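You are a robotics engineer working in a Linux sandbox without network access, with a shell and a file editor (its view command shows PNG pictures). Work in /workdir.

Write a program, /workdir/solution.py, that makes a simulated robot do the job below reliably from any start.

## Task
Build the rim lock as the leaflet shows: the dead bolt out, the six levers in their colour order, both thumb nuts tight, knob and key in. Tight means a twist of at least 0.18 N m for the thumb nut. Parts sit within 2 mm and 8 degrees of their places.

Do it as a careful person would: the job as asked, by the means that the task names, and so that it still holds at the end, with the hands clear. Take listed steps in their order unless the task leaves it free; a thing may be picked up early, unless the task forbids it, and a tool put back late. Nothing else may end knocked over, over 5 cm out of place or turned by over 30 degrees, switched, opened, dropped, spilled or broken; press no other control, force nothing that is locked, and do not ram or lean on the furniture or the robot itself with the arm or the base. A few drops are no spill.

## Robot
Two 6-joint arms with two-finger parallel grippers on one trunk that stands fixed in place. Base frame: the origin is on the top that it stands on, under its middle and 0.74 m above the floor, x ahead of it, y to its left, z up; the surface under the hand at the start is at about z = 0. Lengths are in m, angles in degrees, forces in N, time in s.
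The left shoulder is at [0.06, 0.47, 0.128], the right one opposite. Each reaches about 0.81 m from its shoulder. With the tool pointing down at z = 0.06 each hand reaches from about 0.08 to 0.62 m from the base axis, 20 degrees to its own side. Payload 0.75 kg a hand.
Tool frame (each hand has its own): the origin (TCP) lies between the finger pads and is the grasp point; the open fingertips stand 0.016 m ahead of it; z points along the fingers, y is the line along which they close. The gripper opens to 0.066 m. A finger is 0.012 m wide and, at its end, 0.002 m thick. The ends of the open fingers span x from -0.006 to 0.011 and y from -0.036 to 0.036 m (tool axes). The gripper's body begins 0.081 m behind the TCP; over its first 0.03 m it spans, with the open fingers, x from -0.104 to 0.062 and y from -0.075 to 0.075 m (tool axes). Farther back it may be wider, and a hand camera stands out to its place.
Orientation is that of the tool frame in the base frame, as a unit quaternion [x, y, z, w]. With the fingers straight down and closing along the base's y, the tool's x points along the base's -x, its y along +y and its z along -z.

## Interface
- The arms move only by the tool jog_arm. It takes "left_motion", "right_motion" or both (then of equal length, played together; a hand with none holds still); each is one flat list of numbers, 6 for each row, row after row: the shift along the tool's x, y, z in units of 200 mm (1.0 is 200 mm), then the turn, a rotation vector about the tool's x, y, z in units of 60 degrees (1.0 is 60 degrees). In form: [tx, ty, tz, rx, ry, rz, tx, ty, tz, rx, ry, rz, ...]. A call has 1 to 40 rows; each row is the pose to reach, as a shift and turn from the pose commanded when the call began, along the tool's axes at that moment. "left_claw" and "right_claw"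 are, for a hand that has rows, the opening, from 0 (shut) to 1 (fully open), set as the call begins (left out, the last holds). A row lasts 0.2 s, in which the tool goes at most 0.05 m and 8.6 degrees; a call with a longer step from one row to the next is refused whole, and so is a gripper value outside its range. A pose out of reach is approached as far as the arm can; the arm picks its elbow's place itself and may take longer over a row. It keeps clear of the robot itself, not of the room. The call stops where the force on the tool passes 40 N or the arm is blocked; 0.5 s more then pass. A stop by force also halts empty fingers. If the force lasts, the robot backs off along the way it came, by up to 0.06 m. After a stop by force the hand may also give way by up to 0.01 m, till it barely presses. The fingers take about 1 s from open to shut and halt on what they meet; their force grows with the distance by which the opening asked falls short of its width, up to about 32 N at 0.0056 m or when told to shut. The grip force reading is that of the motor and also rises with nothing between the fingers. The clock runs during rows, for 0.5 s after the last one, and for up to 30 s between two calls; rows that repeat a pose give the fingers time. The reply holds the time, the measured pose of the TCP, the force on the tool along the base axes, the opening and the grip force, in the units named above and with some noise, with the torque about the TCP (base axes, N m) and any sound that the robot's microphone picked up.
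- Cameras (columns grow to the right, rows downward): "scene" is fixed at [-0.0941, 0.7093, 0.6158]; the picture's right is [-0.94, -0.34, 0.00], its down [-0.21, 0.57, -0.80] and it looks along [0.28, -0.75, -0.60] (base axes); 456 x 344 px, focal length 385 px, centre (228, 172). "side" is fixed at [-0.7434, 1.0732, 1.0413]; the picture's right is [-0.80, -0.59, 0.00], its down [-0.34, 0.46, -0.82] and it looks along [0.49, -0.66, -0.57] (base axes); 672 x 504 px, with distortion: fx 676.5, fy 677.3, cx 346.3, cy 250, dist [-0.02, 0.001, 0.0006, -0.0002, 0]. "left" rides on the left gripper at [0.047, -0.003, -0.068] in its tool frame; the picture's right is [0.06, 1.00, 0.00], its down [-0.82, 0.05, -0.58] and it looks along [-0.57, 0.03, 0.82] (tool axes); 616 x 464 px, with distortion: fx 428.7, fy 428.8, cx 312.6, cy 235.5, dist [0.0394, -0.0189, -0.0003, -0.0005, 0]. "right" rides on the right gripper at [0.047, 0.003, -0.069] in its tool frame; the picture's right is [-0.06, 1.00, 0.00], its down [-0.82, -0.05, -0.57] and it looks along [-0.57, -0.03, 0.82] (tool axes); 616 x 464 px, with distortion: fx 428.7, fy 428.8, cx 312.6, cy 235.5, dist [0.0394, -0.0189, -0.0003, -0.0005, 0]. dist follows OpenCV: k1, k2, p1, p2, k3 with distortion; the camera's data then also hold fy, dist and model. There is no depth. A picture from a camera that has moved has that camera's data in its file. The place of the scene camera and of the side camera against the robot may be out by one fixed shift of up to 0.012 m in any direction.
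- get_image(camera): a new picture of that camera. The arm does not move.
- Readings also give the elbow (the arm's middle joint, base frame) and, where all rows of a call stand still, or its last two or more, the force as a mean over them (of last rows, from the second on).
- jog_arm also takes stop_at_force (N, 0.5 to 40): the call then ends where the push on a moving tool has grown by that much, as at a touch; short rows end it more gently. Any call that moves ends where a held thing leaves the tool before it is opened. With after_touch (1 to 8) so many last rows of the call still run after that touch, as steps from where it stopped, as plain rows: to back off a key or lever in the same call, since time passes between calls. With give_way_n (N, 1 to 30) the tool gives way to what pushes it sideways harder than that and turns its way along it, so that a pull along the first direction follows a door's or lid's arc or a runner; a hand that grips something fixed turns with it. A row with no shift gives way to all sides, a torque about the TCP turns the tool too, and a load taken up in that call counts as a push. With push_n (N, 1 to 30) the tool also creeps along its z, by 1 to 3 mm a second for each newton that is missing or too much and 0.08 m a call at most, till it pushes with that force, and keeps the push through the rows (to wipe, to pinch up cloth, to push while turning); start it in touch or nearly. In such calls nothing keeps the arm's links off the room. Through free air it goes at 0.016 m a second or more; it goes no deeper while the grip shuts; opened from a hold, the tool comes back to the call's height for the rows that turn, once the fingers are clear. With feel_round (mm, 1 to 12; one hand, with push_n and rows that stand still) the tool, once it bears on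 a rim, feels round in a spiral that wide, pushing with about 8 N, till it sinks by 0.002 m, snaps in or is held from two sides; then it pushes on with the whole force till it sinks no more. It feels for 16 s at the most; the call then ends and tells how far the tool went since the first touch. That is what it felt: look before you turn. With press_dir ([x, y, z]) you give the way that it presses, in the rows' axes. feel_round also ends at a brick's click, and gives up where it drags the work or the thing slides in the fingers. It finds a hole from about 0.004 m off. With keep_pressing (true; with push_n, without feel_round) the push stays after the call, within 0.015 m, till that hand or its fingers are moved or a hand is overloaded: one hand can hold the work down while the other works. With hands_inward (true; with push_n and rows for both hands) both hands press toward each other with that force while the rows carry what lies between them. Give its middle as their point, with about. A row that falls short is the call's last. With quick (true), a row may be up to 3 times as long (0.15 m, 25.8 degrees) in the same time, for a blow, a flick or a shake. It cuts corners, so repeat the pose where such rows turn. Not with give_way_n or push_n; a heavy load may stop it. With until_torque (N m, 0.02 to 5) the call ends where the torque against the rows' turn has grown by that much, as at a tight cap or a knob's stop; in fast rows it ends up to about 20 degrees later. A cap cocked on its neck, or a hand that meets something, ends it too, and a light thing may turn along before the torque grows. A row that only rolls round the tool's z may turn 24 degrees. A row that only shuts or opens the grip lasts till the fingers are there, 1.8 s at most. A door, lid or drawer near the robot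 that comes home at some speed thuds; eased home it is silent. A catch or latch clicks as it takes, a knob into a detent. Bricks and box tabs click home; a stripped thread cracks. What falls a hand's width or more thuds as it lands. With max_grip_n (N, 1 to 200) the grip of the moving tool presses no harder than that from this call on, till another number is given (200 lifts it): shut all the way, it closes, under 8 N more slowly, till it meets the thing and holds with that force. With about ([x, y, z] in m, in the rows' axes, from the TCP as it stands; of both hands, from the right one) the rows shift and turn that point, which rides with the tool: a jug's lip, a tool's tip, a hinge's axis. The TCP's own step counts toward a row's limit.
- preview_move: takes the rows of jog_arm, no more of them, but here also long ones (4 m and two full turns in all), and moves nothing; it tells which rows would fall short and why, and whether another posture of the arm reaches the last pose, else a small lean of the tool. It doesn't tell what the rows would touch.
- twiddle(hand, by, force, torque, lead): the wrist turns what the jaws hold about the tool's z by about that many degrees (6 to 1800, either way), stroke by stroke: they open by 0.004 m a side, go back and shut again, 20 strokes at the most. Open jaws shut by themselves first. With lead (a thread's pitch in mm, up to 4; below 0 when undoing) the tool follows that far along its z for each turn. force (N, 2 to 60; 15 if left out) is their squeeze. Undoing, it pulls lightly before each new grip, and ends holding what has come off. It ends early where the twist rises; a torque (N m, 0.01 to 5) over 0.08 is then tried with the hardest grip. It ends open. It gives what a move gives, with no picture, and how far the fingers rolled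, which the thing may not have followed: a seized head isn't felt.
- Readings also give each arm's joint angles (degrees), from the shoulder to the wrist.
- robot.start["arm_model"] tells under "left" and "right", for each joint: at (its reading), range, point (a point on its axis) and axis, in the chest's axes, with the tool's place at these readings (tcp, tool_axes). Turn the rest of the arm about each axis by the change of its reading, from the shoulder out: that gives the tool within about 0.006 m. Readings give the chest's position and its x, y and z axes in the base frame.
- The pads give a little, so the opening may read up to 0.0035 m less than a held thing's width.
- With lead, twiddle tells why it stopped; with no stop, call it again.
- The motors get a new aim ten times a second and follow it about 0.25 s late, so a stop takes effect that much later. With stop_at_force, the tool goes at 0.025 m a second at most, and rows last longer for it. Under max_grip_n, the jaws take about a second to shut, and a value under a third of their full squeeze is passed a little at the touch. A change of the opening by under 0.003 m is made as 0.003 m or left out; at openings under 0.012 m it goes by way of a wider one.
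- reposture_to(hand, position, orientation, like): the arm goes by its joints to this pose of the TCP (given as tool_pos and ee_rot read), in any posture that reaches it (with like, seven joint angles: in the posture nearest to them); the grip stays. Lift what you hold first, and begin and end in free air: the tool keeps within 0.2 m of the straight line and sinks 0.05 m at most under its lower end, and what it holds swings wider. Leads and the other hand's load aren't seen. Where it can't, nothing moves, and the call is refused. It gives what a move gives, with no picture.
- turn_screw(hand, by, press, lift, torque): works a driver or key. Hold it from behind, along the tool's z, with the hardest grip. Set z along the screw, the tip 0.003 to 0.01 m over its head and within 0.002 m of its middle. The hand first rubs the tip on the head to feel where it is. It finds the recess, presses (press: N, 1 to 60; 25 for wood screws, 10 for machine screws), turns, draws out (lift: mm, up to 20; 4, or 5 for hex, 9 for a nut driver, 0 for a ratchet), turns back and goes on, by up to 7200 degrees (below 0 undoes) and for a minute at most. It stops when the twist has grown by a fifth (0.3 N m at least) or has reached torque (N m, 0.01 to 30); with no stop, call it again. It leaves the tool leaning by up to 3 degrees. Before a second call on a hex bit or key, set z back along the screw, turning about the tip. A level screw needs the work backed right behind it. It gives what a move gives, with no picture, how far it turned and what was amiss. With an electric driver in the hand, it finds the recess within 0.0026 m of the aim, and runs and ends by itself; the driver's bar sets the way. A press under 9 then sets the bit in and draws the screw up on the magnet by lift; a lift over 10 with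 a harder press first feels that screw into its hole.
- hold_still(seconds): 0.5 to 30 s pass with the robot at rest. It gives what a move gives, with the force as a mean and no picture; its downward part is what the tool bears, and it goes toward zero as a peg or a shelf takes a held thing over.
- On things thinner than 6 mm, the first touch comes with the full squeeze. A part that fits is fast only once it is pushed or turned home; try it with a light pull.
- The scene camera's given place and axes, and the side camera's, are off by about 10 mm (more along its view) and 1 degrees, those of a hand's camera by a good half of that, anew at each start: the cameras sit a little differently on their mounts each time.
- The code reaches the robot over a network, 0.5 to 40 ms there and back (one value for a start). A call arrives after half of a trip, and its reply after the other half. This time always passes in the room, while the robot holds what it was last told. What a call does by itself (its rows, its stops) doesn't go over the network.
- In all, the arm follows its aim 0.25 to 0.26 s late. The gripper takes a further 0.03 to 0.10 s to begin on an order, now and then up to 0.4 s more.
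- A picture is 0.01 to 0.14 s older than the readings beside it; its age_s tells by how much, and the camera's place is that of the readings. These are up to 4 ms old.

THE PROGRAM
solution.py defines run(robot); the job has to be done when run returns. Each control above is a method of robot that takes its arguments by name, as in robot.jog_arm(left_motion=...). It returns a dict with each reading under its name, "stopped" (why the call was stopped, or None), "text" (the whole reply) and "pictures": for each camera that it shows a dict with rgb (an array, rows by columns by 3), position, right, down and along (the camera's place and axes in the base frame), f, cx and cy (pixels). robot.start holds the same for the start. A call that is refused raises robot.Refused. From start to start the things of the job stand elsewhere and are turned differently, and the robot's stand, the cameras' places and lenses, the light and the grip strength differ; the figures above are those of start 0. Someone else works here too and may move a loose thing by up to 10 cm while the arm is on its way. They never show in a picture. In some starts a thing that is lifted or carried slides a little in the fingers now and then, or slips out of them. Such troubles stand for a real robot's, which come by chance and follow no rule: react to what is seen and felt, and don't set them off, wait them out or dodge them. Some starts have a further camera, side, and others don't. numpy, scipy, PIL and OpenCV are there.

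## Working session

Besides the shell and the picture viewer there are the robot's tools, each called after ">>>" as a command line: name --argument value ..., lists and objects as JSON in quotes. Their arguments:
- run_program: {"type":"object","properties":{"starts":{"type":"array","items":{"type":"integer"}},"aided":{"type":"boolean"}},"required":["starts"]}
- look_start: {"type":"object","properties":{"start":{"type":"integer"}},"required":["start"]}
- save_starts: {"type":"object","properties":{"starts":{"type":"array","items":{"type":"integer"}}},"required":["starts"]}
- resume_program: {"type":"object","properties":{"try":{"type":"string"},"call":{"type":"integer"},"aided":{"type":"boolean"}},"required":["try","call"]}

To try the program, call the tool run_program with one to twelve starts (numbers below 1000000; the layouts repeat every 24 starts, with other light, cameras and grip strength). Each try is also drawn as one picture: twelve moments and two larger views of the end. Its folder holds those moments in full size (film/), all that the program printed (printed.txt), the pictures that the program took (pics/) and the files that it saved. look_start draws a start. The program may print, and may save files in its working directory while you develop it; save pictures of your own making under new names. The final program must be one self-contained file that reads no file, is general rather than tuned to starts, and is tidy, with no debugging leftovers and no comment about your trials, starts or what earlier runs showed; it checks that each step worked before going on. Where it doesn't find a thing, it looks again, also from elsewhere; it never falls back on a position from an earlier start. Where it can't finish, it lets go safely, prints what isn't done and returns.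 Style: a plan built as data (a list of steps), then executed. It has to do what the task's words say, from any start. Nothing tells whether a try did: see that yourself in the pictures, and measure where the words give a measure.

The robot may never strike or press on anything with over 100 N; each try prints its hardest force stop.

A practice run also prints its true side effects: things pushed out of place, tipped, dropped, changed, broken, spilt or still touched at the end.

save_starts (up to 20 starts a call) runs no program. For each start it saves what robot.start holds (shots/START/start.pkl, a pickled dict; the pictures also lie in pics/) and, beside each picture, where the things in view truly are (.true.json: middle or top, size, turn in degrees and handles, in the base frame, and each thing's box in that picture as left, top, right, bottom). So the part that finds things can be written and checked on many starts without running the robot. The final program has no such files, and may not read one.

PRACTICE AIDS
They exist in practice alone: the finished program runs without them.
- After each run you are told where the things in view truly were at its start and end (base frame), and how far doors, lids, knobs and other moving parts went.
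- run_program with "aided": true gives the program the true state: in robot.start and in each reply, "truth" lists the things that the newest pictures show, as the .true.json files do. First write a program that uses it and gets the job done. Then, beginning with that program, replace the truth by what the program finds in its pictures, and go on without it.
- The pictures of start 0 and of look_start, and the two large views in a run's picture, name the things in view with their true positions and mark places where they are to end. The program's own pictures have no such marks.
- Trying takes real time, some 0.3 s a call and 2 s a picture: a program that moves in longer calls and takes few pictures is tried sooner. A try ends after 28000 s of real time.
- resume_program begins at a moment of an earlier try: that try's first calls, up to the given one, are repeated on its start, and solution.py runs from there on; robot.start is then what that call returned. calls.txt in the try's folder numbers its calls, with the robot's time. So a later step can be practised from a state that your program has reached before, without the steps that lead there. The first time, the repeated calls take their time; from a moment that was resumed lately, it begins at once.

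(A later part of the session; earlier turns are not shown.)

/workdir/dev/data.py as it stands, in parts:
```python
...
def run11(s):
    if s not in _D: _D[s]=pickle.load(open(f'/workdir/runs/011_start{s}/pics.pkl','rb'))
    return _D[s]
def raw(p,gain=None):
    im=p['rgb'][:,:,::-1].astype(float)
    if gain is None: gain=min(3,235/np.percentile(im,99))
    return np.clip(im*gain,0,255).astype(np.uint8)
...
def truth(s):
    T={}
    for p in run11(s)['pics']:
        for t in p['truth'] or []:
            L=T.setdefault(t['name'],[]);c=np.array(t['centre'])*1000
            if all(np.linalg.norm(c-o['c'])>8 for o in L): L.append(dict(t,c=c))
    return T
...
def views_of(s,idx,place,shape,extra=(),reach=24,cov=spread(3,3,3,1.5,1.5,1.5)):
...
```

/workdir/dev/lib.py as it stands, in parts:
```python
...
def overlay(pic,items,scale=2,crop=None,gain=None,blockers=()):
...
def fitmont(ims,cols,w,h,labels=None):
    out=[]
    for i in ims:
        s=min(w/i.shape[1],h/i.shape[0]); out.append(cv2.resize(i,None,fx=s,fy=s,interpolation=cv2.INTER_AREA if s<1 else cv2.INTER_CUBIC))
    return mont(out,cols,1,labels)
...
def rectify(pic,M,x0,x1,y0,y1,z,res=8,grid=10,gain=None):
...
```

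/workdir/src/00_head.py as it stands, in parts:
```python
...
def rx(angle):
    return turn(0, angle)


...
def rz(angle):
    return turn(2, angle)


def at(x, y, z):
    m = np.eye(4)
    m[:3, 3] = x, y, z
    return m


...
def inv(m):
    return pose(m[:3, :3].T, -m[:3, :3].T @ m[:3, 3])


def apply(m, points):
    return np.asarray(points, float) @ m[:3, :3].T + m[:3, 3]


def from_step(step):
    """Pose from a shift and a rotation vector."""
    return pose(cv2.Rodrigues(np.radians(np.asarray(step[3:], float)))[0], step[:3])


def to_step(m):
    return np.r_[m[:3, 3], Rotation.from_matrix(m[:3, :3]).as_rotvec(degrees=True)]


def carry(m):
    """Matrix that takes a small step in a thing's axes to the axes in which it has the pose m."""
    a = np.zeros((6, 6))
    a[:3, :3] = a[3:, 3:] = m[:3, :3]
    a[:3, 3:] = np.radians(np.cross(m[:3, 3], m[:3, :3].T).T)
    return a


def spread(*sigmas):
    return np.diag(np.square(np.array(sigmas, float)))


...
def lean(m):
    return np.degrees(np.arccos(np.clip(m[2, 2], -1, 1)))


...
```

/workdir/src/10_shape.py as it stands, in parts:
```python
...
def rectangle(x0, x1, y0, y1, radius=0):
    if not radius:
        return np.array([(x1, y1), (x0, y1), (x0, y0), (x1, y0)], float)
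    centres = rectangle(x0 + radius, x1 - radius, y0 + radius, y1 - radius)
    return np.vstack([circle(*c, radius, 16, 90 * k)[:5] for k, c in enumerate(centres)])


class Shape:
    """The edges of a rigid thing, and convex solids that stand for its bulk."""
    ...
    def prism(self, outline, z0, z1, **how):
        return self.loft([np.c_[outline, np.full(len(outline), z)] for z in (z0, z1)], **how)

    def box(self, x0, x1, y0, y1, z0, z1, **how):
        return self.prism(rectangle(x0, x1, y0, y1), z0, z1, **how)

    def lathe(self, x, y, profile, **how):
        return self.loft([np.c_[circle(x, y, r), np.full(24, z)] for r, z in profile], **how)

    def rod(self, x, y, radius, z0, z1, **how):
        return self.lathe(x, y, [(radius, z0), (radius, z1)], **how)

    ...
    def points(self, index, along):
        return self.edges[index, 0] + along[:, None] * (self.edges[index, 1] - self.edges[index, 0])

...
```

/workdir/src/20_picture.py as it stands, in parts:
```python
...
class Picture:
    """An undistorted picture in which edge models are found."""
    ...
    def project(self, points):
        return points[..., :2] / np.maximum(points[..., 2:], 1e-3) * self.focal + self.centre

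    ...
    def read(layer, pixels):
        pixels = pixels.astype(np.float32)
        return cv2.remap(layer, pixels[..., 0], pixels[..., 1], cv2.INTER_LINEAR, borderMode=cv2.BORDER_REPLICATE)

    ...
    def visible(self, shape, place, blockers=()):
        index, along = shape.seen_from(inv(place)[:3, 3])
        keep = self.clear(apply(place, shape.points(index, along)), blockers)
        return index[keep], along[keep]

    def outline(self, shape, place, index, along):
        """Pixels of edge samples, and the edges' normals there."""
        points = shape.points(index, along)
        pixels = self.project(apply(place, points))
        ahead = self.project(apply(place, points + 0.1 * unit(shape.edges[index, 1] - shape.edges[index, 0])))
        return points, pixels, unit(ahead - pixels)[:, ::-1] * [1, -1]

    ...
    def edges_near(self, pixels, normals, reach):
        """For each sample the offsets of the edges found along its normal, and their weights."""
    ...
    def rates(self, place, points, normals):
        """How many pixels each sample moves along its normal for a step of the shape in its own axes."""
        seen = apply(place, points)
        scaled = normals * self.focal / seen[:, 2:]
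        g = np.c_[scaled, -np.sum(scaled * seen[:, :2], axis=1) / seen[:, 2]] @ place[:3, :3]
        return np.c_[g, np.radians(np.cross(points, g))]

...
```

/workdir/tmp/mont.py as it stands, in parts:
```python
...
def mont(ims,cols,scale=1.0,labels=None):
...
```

View /workdir/tmp/a.png

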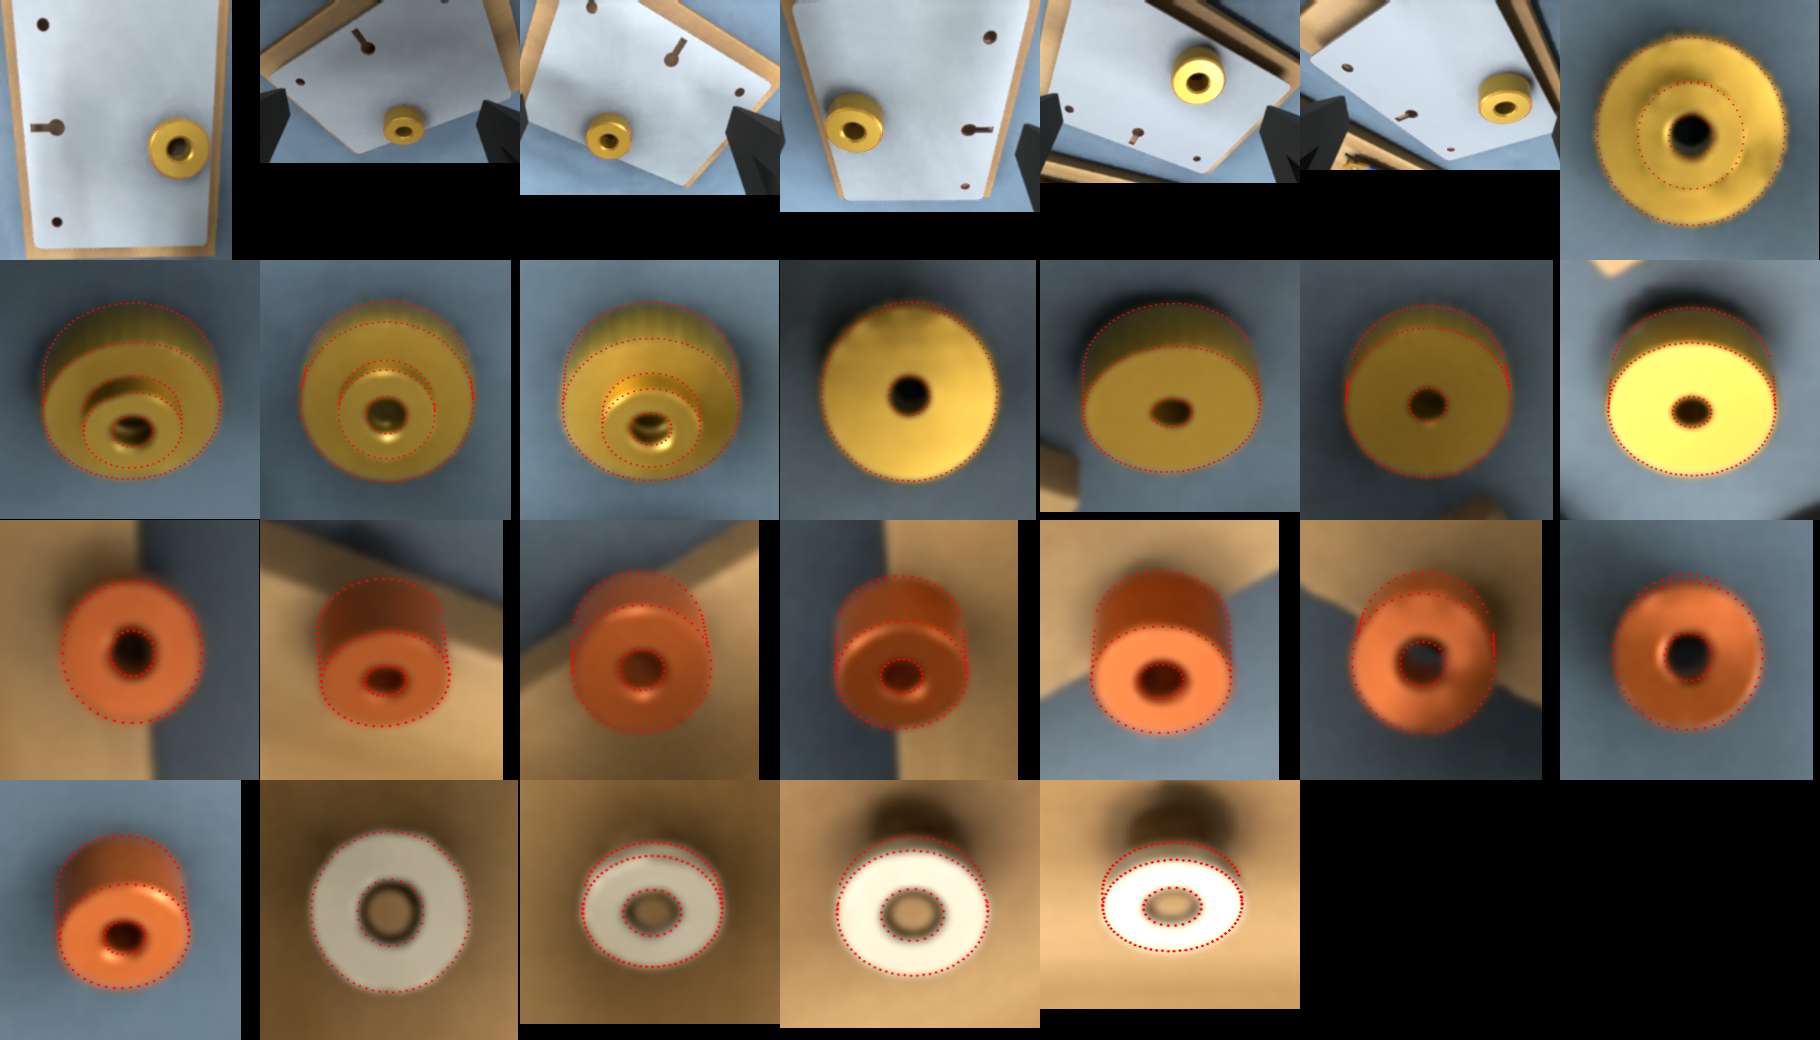

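```bash
cd /workdir && cat >> dev/data.py <<'E'
def learn_world(make,par,sets,fixed=(),widths=(5,4,3,2,1.4,1,1,.8,.8),sig=3.,level=.3,reach=24,extra=()):
    """sets: (start, indices, world place); one pose per set, small corrections per view"""
    par=dict(par);p0=dict(par);names=[k for k in par if k not in fixed];n=len(names)
    W=[M.copy() for _,_,M in sets];V=[]
    for k,(s,idx,M) in enumerate(sets):
        for v in views_of(s,idx,M,make(par),reach=reach,extra=extra,cov=spread(2,2,2,1,1,1)):
            V.append(v+[k,v[3]['cam']])
    cs=np.array([.4,.4,.4,.15,.15,.15])
    for width in widths:
        sh=make(par);alt=[make({**par,k:par[k]+.01}) for k in names]
        N=n+6*len(W)+6*len(V);H=np.zeros((N,N));g=np.zeros(N);sc=[]
        H[:n,:n]=np.eye(n)/sig**2;g[:n]=[(p0[k]-par[k])/sig**2 for k in names]
        for k,M in enumerate(W):
            w=np.array([20,20,20,level,level,10.])**-2 if lean(sets[k][2])%180<1 or lean(sets[k][2])>179 else np.array([20,20,20,10,10,10.])**-2
            a=n+6*k;H[a:a+6,a:a+6]+=np.diag(w);g[a:a+6]-=w*to_step(inv(sets[k][2])@M)
        for j,v in enumerate(V):
            pic,M,bl,p,k,cam=v
            i,a=pic.visible(sh,M,bl);b0=n+6*len(W)+6*j
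            e=to_step(inv(W[k])@cam@M);A=np.zeros((6,N));A[:,b0:b0+6]=np.eye(6);A[:,n+6*k:n+6*k+6]=-np.eye(6)
            C=carry(inv(M));I=np.linalg.inv(C@np.diag(cs**2)@C.T);H+=A.T@I@A;g-=A.T@I@e
            if len(i)<8: sc.append(0);continue
            X,px,nr=pic.outline(sh,M,i,a);off,sure=pic.edges_near(px,nr,2.5*width+1)
            Wt=sure/(1+(off/width)**2)**2;b=Wt.argmax(1);r=np.arange(len(i));w=Wt[r,b]/(0.25+0.03*np.bincount(i)[i]);o=off[r,b]
            sc.append(np.mean(sure[r,b]*np.exp(-.5*(o/.9)**2)))
            J=np.zeros((len(i),N));J[:,b0:b0+6]=pic.rates(M,X,nr)
            for c,s in enumerate(alt): J[:,c]=np.sum((pic.project(apply(M,s.points(i,a)))-px)*nr,1)/.01
            H+=J.T@(J*w[:,None]);g+=J.T@(w*o)
        d=np.linalg.solve(H,g)
        for k,x in zip(names,d): par[k]+=x
        for k in range(len(W)): W[k]=W[k]@from_step(d[n+6*k:n+6*k+6])
        for j,v in enumerate(V): v[1]=v[1]@from_step(d[n+6*len(W)+6*j:][:6])
    sd=np.sqrt(np.diag(np.linalg.inv(H)))
    print(' '.join(f'{k}={par[k]:.2f}'+(f'(±{s:.1f})' if s>.15 else '') for k,s in zip(names,sd)));print('scores',np.round(sc,2))
    for M,(s,_,M0) in zip(W,sets): print(' set',s,(M[:3,3]-M0[:3,3]).round(1),to_step(inv(M0)@M)[3:].round(1))
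    return par,V,W
E
cat > tmp/m4.py <<'E'
exec(open('/workdir/dev/data.py').read())
allV=[]
def study(make,par,sets,**k):
    par,V,W=learn_world(make,par,sets,**k)
    allV.extend(overlay(v[0],[(make(par),v[1])],4,'auto',blockers=v[2]) for v in V[:14])
    return par
def nut(p):
    s=Shape().lathe(0,0,[(p['R'],p['z1']),(p['R'],p['H'])]).rod(0,0,p['r'],0,p['z1'])
    return s.lathe(0,0,[(p['h0'],0),(p['h1'],p['H'])],hole=True)
study(nut,dict(R=12.3,z1=4,H=12.5,r=7,h0=2.8,h1=2.8),[(13,range(8,12),at(299,-107,13)@rx(180)),(0,range(7,13),at(239,-138,0)),(20,range(9,13),at(335,-370,0))])
def ring(p): return Shape().rod(0,0,p['R'],0,p['H']).rod(0,0,p['r'],0,p['H'],hole=True)
study(ring,dict(R=7,H=9,r=2.5),[(0,range(13,19),at(262,-268,12)),(13,range(12,16),at(-24,-255,0)),(20,range(17,20),at(253,-374,0))])
study(ring,dict(R=8,H=3,r=3),[(0,range(43,47),at(153,-296,20))])
def fol(p):
    s=Shape().rod(0,0,p['R'],p['z1'],p['H']).rod(0,0,p['r'],0,p['z1'])
    s.box(-p['q'],p['q'],-p['q'],p['q'],0,p['H'],hole=True)
    return s.box(-p['L'],-4,-p['w'],p['w'],p['z2'],p['z3'])
f=lambda c,yaw:at(*c)@rz(yaw)@at(4,0,-12)
study(fol,dict(R=8,z1=2,H=24,r=6,q=3.8,L=16,w=6,z2=2,z3=11),[(13,range(16,20),f((335,-207,12),-56)),(20,range(20,24),f((208,-274,24),76))])
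cv2.imwrite('tmp/a.png',fitmont(allV[-12:],6,300,300))
P=run11(8)['pics'];T=truth(8)
M=at(290,-317,23)
P0=run11(0)['pics']
def rect(p,place,*a,**k): return rectify(Picture(p),inv(p['cam'])@place,*a,**k)
K=at(263,-68,0);Y=at(157,-230,12)@rz(-94)
ims=[]
for i in (20,22,23,25,31):
    d=P0[i]['cam'][:3,3]-K[:3,3];ims.append(rect(P0[i],K@rz(np.degrees(np.arctan2(d[1],d[0]))+90)@rx(90),-25,25,-5,75,0,7))
for i in (39,42,38,40,32): ims.append(rect(P0[i],Y@rz(90)@rx(90),-25,25,-5,75,0,7))
cv2.imwrite('tmp/b.png',mont(ims,5,1))
E
python3 tmp/m4.py
```

```text
R=12.42 z1=3.50 H=12.22 r=6.89 h0=2.85 h1=2.88
scores [0.81 0.79 0.74 0.67 0.87 0.91 0.82 0.89 0.76 0.89 0.98 0.87 0.78 0.88]
 set 13 [-4.7  1.6 -1.1] [-0.5  0.3 -1.2]
 set 0 [ 1.5  3.2 -0.6] [-0.3 -0.2  0.7]
 set 20 [-1.6 -1.7 -1. ] [-0.3 -0.1  2.2]
R=6.96 H=8.29 r=2.29
scores [0.78 0.82 0.78 0.85 0.75 0.71 0.77 0.89 0.91 0.87 0.74 0.9  0.85]
 set 0 [ 3.1  3.6 -1.1] [-0.7 -0.5  0.4]
 set 13 [-6.3  1.9 -1.4] [-0.6 -0.5 -2.5]
 set 20 [-2.  -1.4 -1.9] [-0.3 -0.1 -2.3]
R=7.99 H=2.53 r=3.34
scores [0.95 0.83 0.82 0.87]
 set 0 [ 2.9  1.2 -1. ] [-0.2  0.1 -0. ]
R=8.26 z1=0.03 H=21.83 r=8.23 q=3.69 L=15.55 w=7.06 z2=0.06 z3=9.00
scores [0.82 0.84 0.76 0.86 0.94 0.76 0.8  0.89]
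 set 13 [-4.5  1.7  3. ] [ 0.1  0.2 -0.8]
 set 20 [-1.7 -2.1  1.5] [-0.  -0.1 -0.4]
```

View /workdir/tmp/a.png

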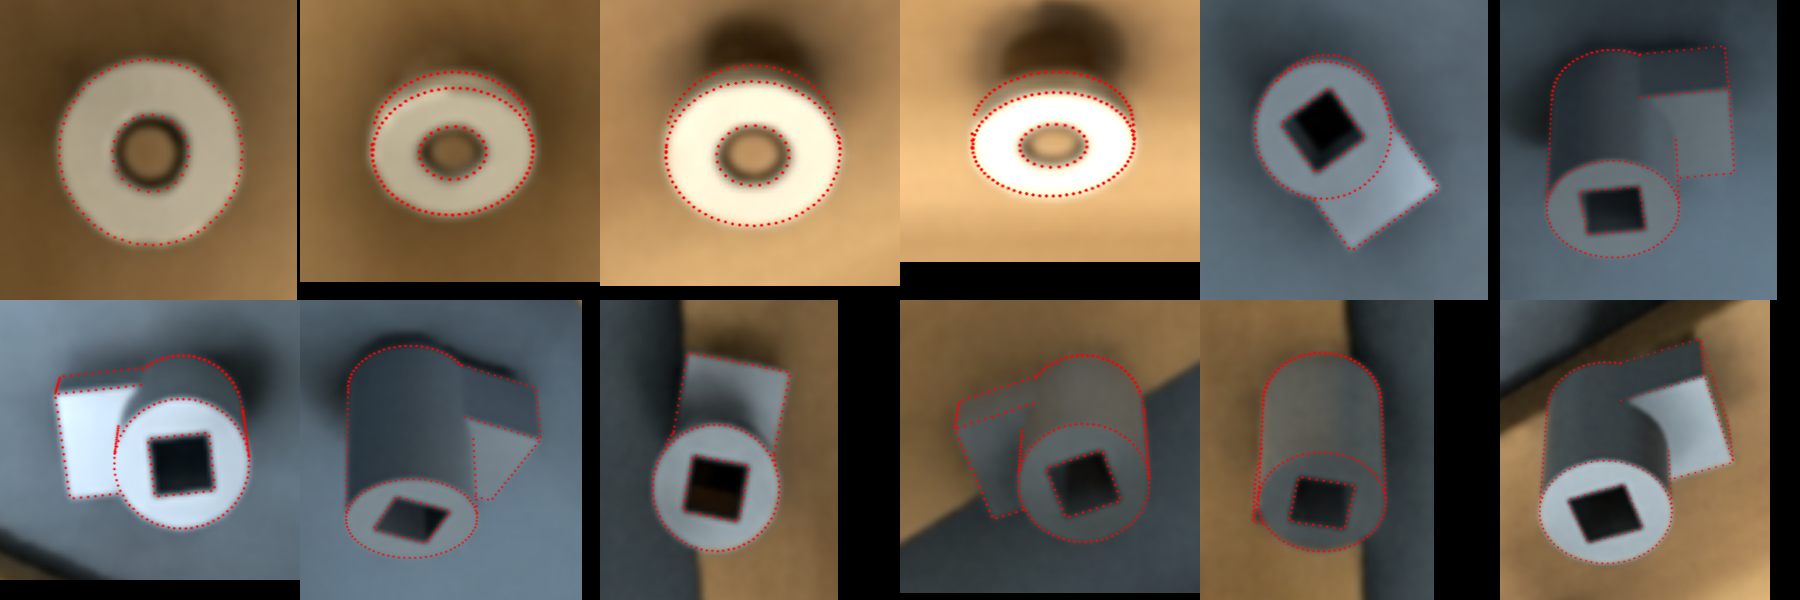

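View /workdir/tmp/b.png

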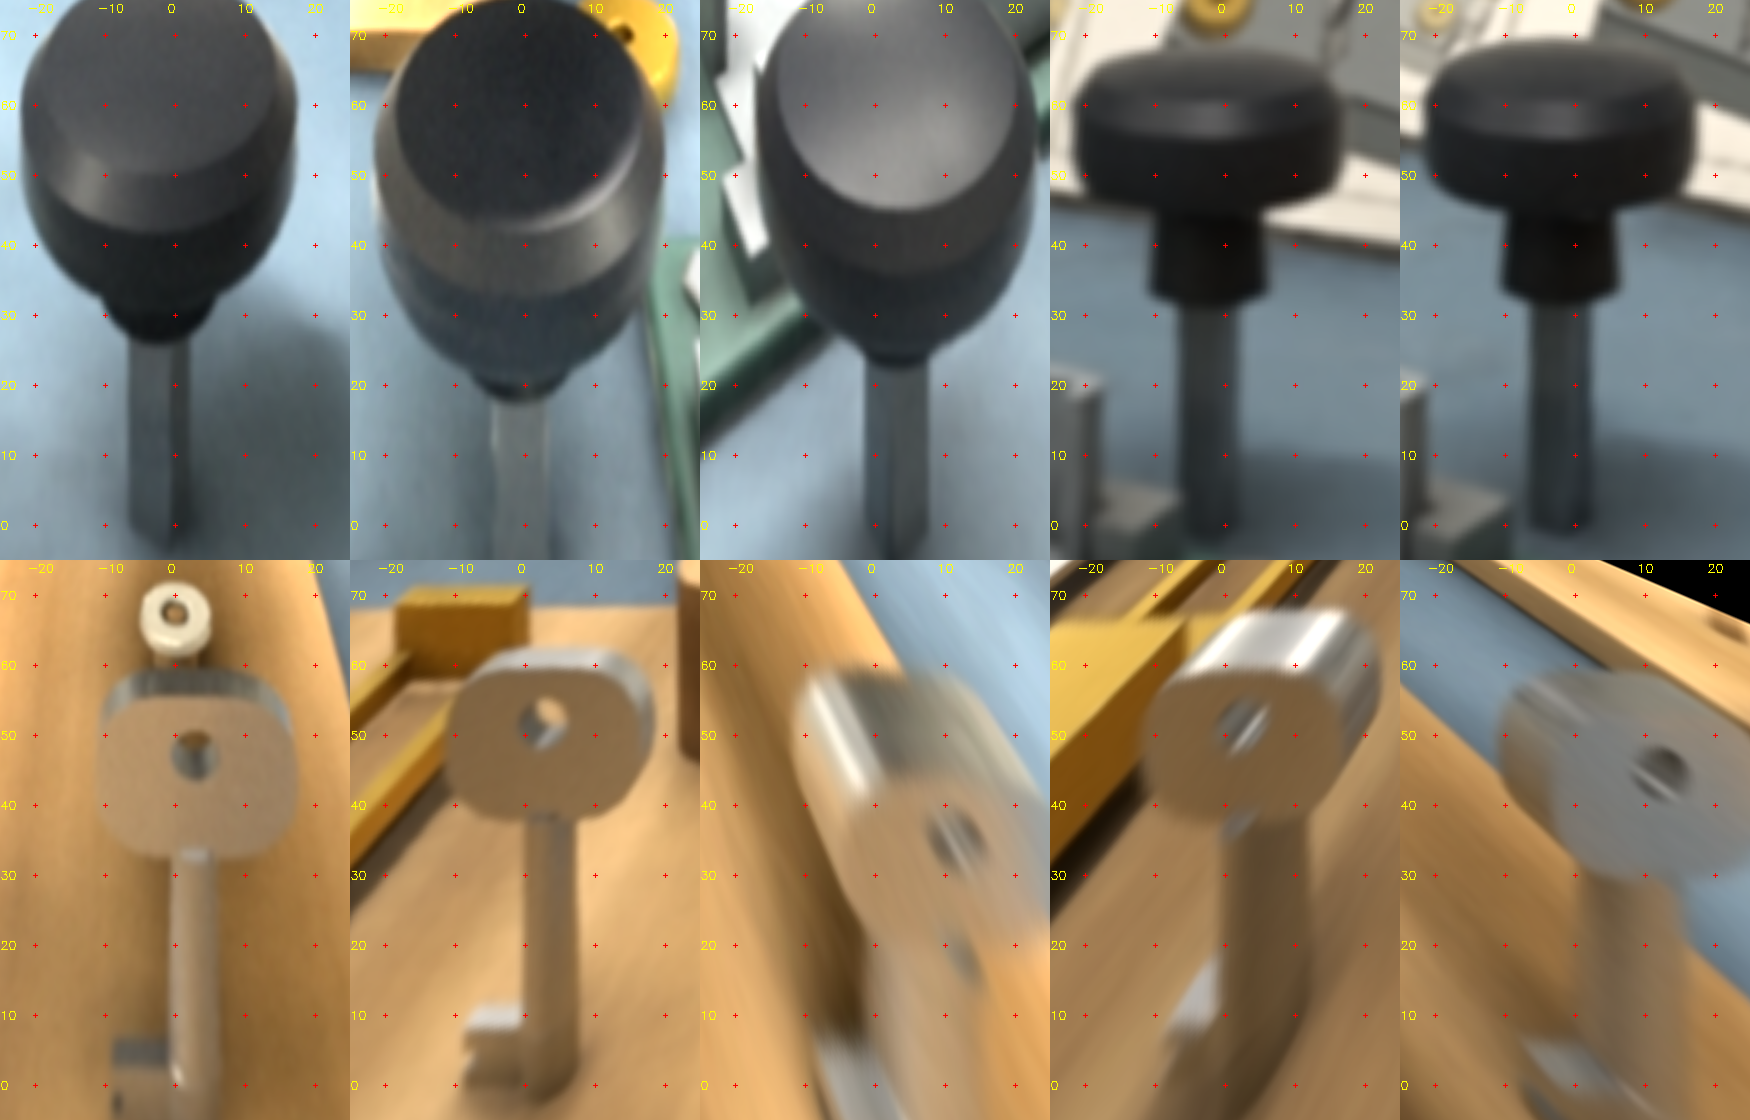

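```bash
cd /workdir && cat > tmp/m5.py <<'E'
exec(open('/workdir/dev/data.py').read())
allV=[]
def study(make,par,sets,**k):
    par,V,W=learn_world(make,par,sets,**k)
    allV.extend(overlay(v[0],[(make(par),v[1])],4,'auto',blockers=v[2]) for v in V[:14])
    return par,V,W
def knob(p):
    s=Shape().box(-p['q'],p['q'],-p['q'],p['q'],0,p['z1']).lathe(0,0,[(p['r1'],p['z1']),(p['r2'],p['z2'])])
    s.lathe(0,0,[(p['r3'],p['z2']),(p['R'],p['z3']),(p['R'],p['z4']),(p['r5'],p['z5']),(p['r6'],p['z6'])])
    return s
par=dict(q=3.4,z1=33,r1=8.5,r2=7.5,z2=46,r3=16,R=19.5,z3=50,z4=60,r5=17,z5=65,r6=8,z6=67.5)
study(knob,par,[(0,[19,20,21,22,23,24,25,31],at(263,-68,0)@rz(-87)),(12,range(19,23),at(-25,-215,0)@rz(-70)),(13,range(20,24),at(345,-333,0)@rz(-11))],fixed=['r6'])
def key(p):
    s=Shape().rod(0,0,p['r'],0,p['z1']).box(-p['bt'],p['bt'],p['by'],-2,p['b0'],p['b1'])
    side=rz(90)@rx(90)
    s.prism(rectangle(-p['w'],p['w'],p['z1'],p['H'],p['rr']),-p['t'],p['t'],place=side)
    return s.rod(0,p['hz'],p['hr'],-p['t'],p['t'],hole=True,place=side)
study(key,dict(r=3.4,z1=38,bt=1.5,by=-11.5,b0=0.5,b1=9,w=13.5,H=60,rr=9,t=2.2,hz=52,hr=3.3),[(0,[37,38,39,40,41,42,32,34,36,31],at(157,-230,12)@rz(-94))],reach=16)
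cv2.imwrite('tmp/a.png',fitmont(allV,8,230,330))
P=run11(0)['pics']
def rect(p,place,*a,**k): return rectify(Picture(p),inv(p['cam'])@place,*a,**k)
ims=[raw(P[i]) for i in (47,48,49,53,54,55)]
cv2.imwrite('tmp/b.png',mont(ims,3,1))
E
python3 tmp/m5.py
```

```text
q=3.34 z1=34.82(±0.2) r1=8.83 r2=7.08(±0.3) z2=50.66(±0.2) r3=18.74 R=19.91 z3=54.26(±0.2) z4=61.65 r5=16.99 z5=65.72 z6=67.50(±3.0)
scores [0.8  0.78 0.68 0.66 0.71 0.7  0.68 0.71 0.82 0.69 0.65 0.75 0.82 0.77 0.62 0.76]
 set 0 [ 1.   3.2 -0.4] [ 0.1 -0.1 -0.3]
 set 12 [-1.4  1.  -0.2] [-0.1  0.1  1.3]
 set 13 [-5.1  2.   2.2] [ 0.2 -0.1 -1.5]
r=3.38 z1=39.31 bt=1.50 by=-11.65 b0=0.67(±0.2) b1=9.37 w=13.95 H=61.23(±0.2) rr=8.97 t=2.05 hz=53.28(±0.2) hr=3.40
scores [0.68 0.59 0.61 0.73 0.5  0.77 0.62 0.69 0.71 0.71]
 set 0 [ 2.7  2.  -1.5] [0.  0.  0.9]
```

View /workdir/tmp/a.png

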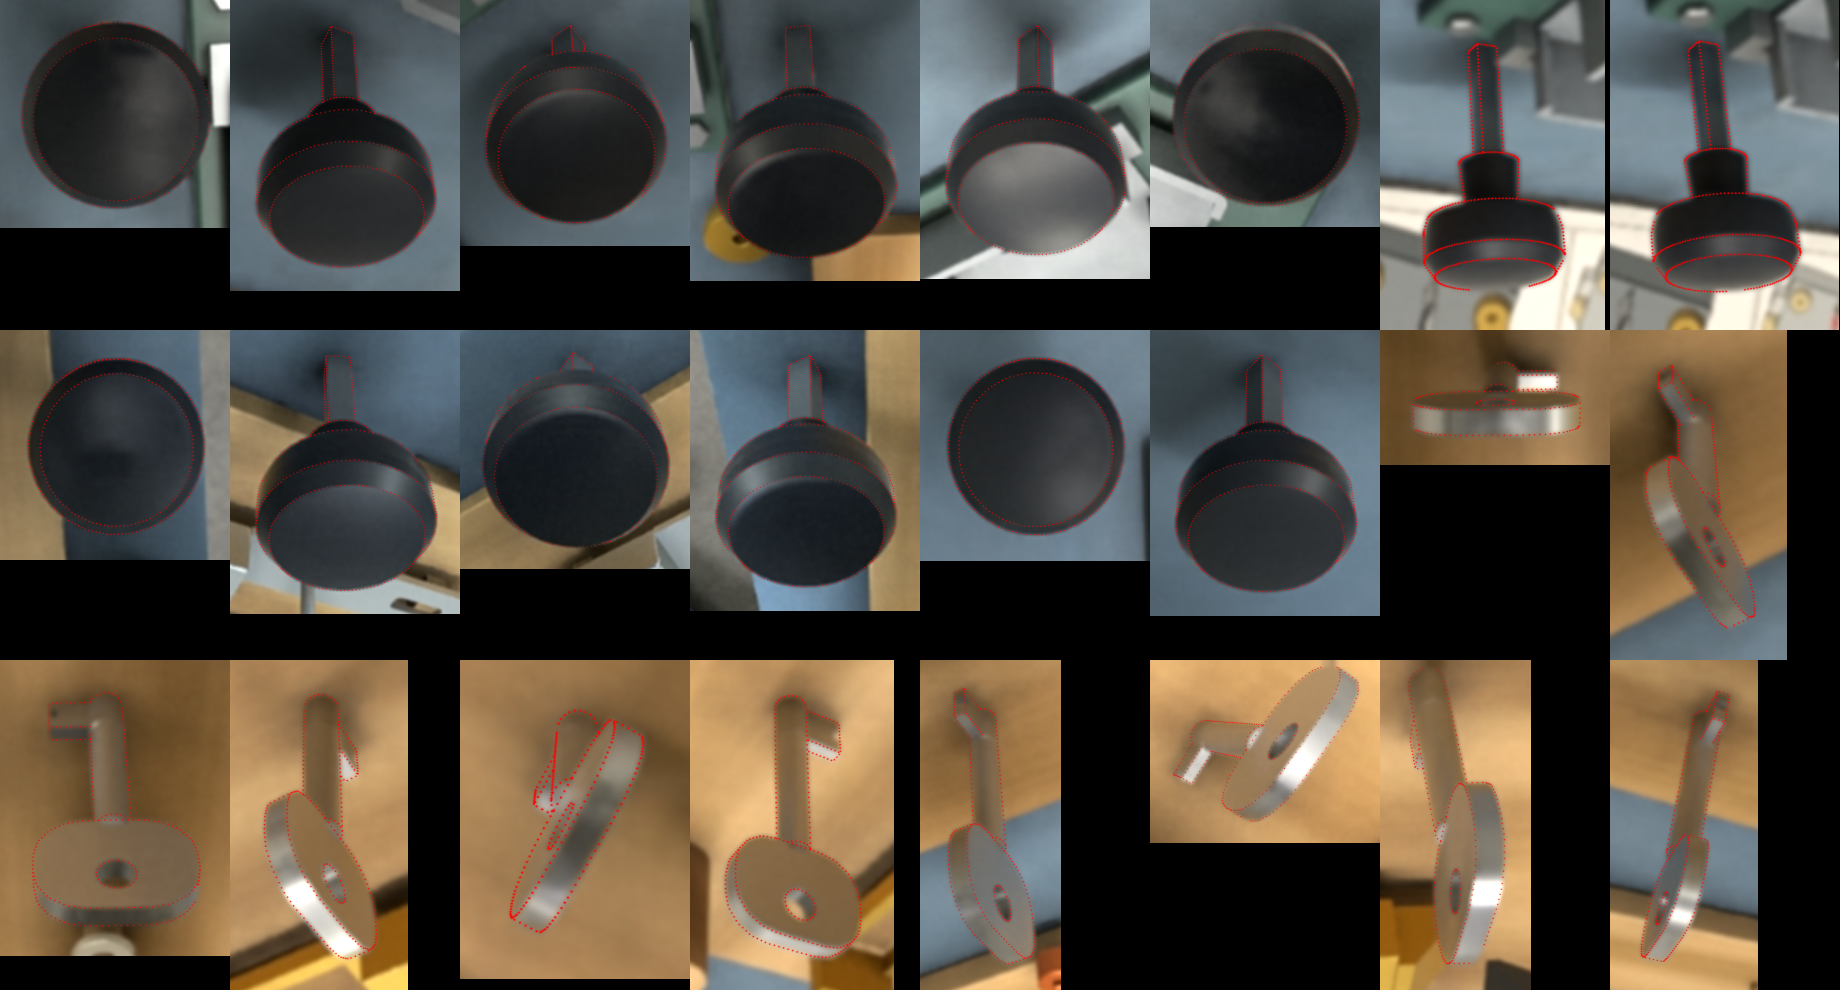

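View /workdir/tmp/b.png

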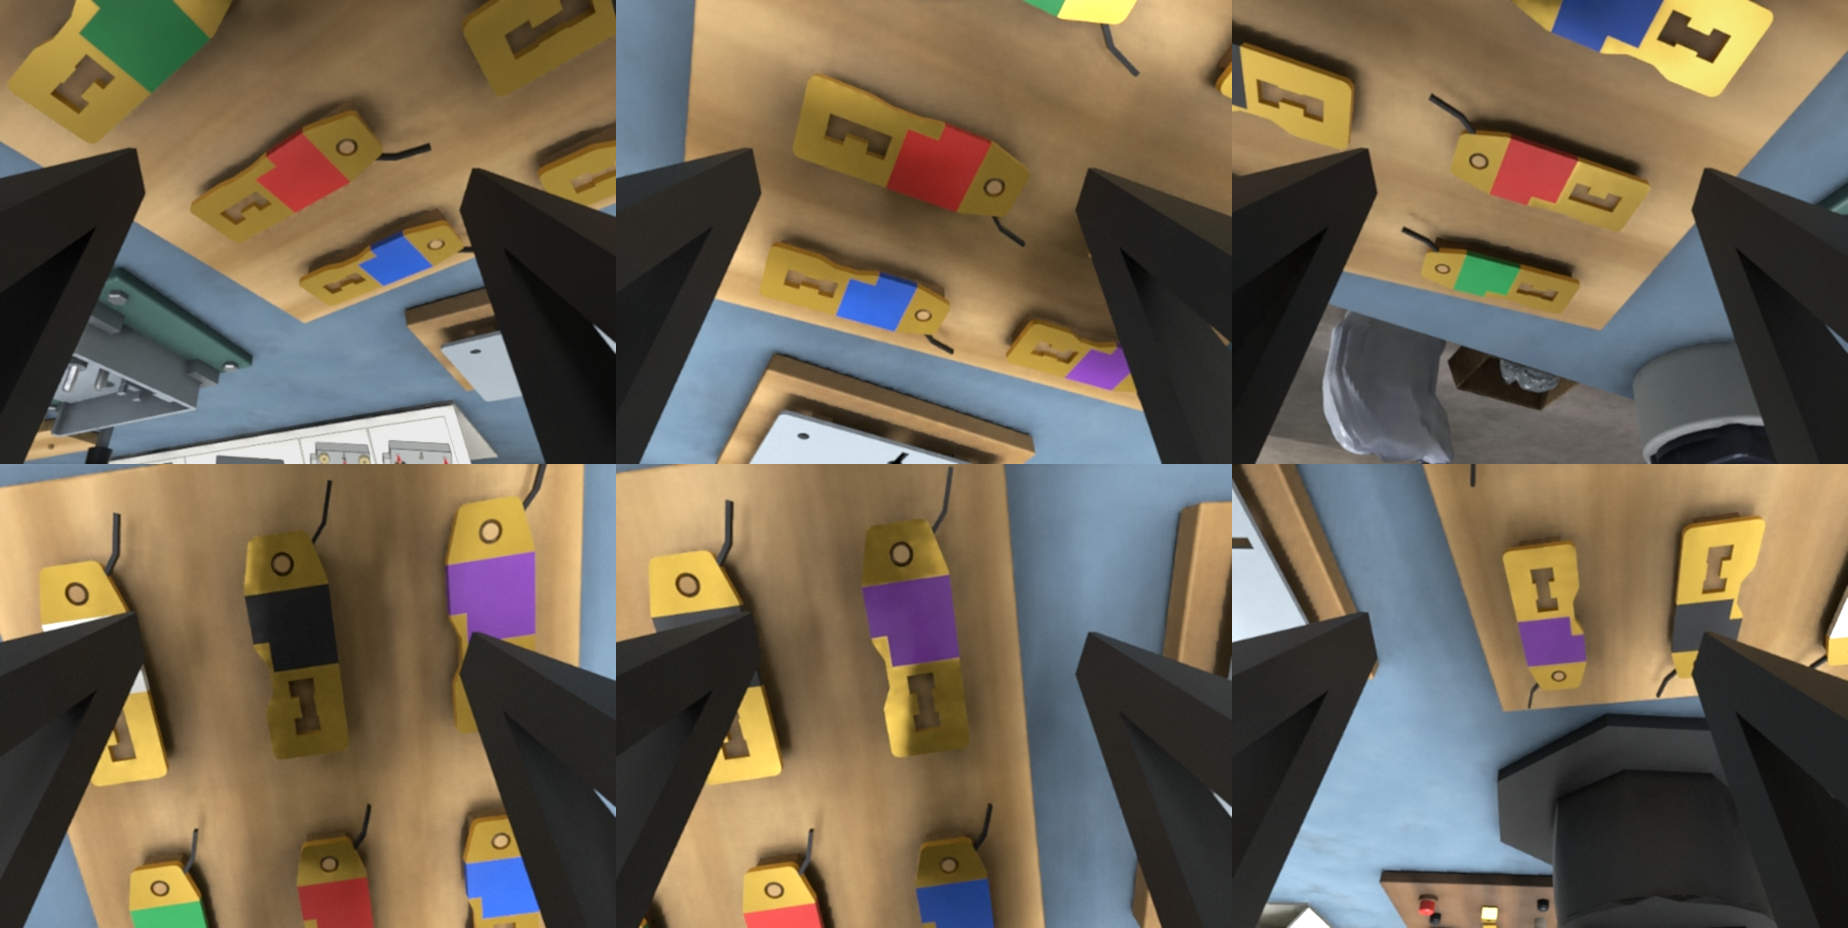

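```bash
cd /workdir && cat > tmp/m6.py <<'E'
exec(open('/workdir/dev/data.py').read())
P=run11(0)['pics']
def rect(i,place,*a,**k): return rectify(Picture(P[i]),inv(P[i]['cam'])@place,*a,**k)
lv=lambda x,y:at(x-3.5,y+3.5,20)@rz(-78.3)@at(-19.7,-2.3,0)
ims=[rect(48,lv(99,195),-25,65,-18,22,1.5,10),rect(53,lv(81,291),-25,65,-18,22,1.5,10),rect(54,lv(137,302),-25,65,-18,22,1.5,10),rect(55,lv(137,302),-25,65,-18,22,1.5,10)]
S=at(35+2.5,-298+.8,15.5)@rz(-93)
ims+=[rect(i,S,-45,45,-20,20,0,10) for i in (33,34,29,30)]
cv2.imwrite('tmp/a.png',mont(ims,2,1))
L=at(97+2,-197+1.3,12)@rz(-93)
ims=[rect(i,L,-110,190,-130,130,-1,3,20) for i in (33,26,29,34)]
LB=at(99-3.5,195+3.5,12)@rz(-78.3)
ims+=[rect(i,LB,-190,110,-130,130,-1,3,20) for i in (61,49)]
cv2.imwrite('tmp/b.png',mont(ims,3,.68))
E
python3 tmp/m6.py
```

```text
(no output)
```

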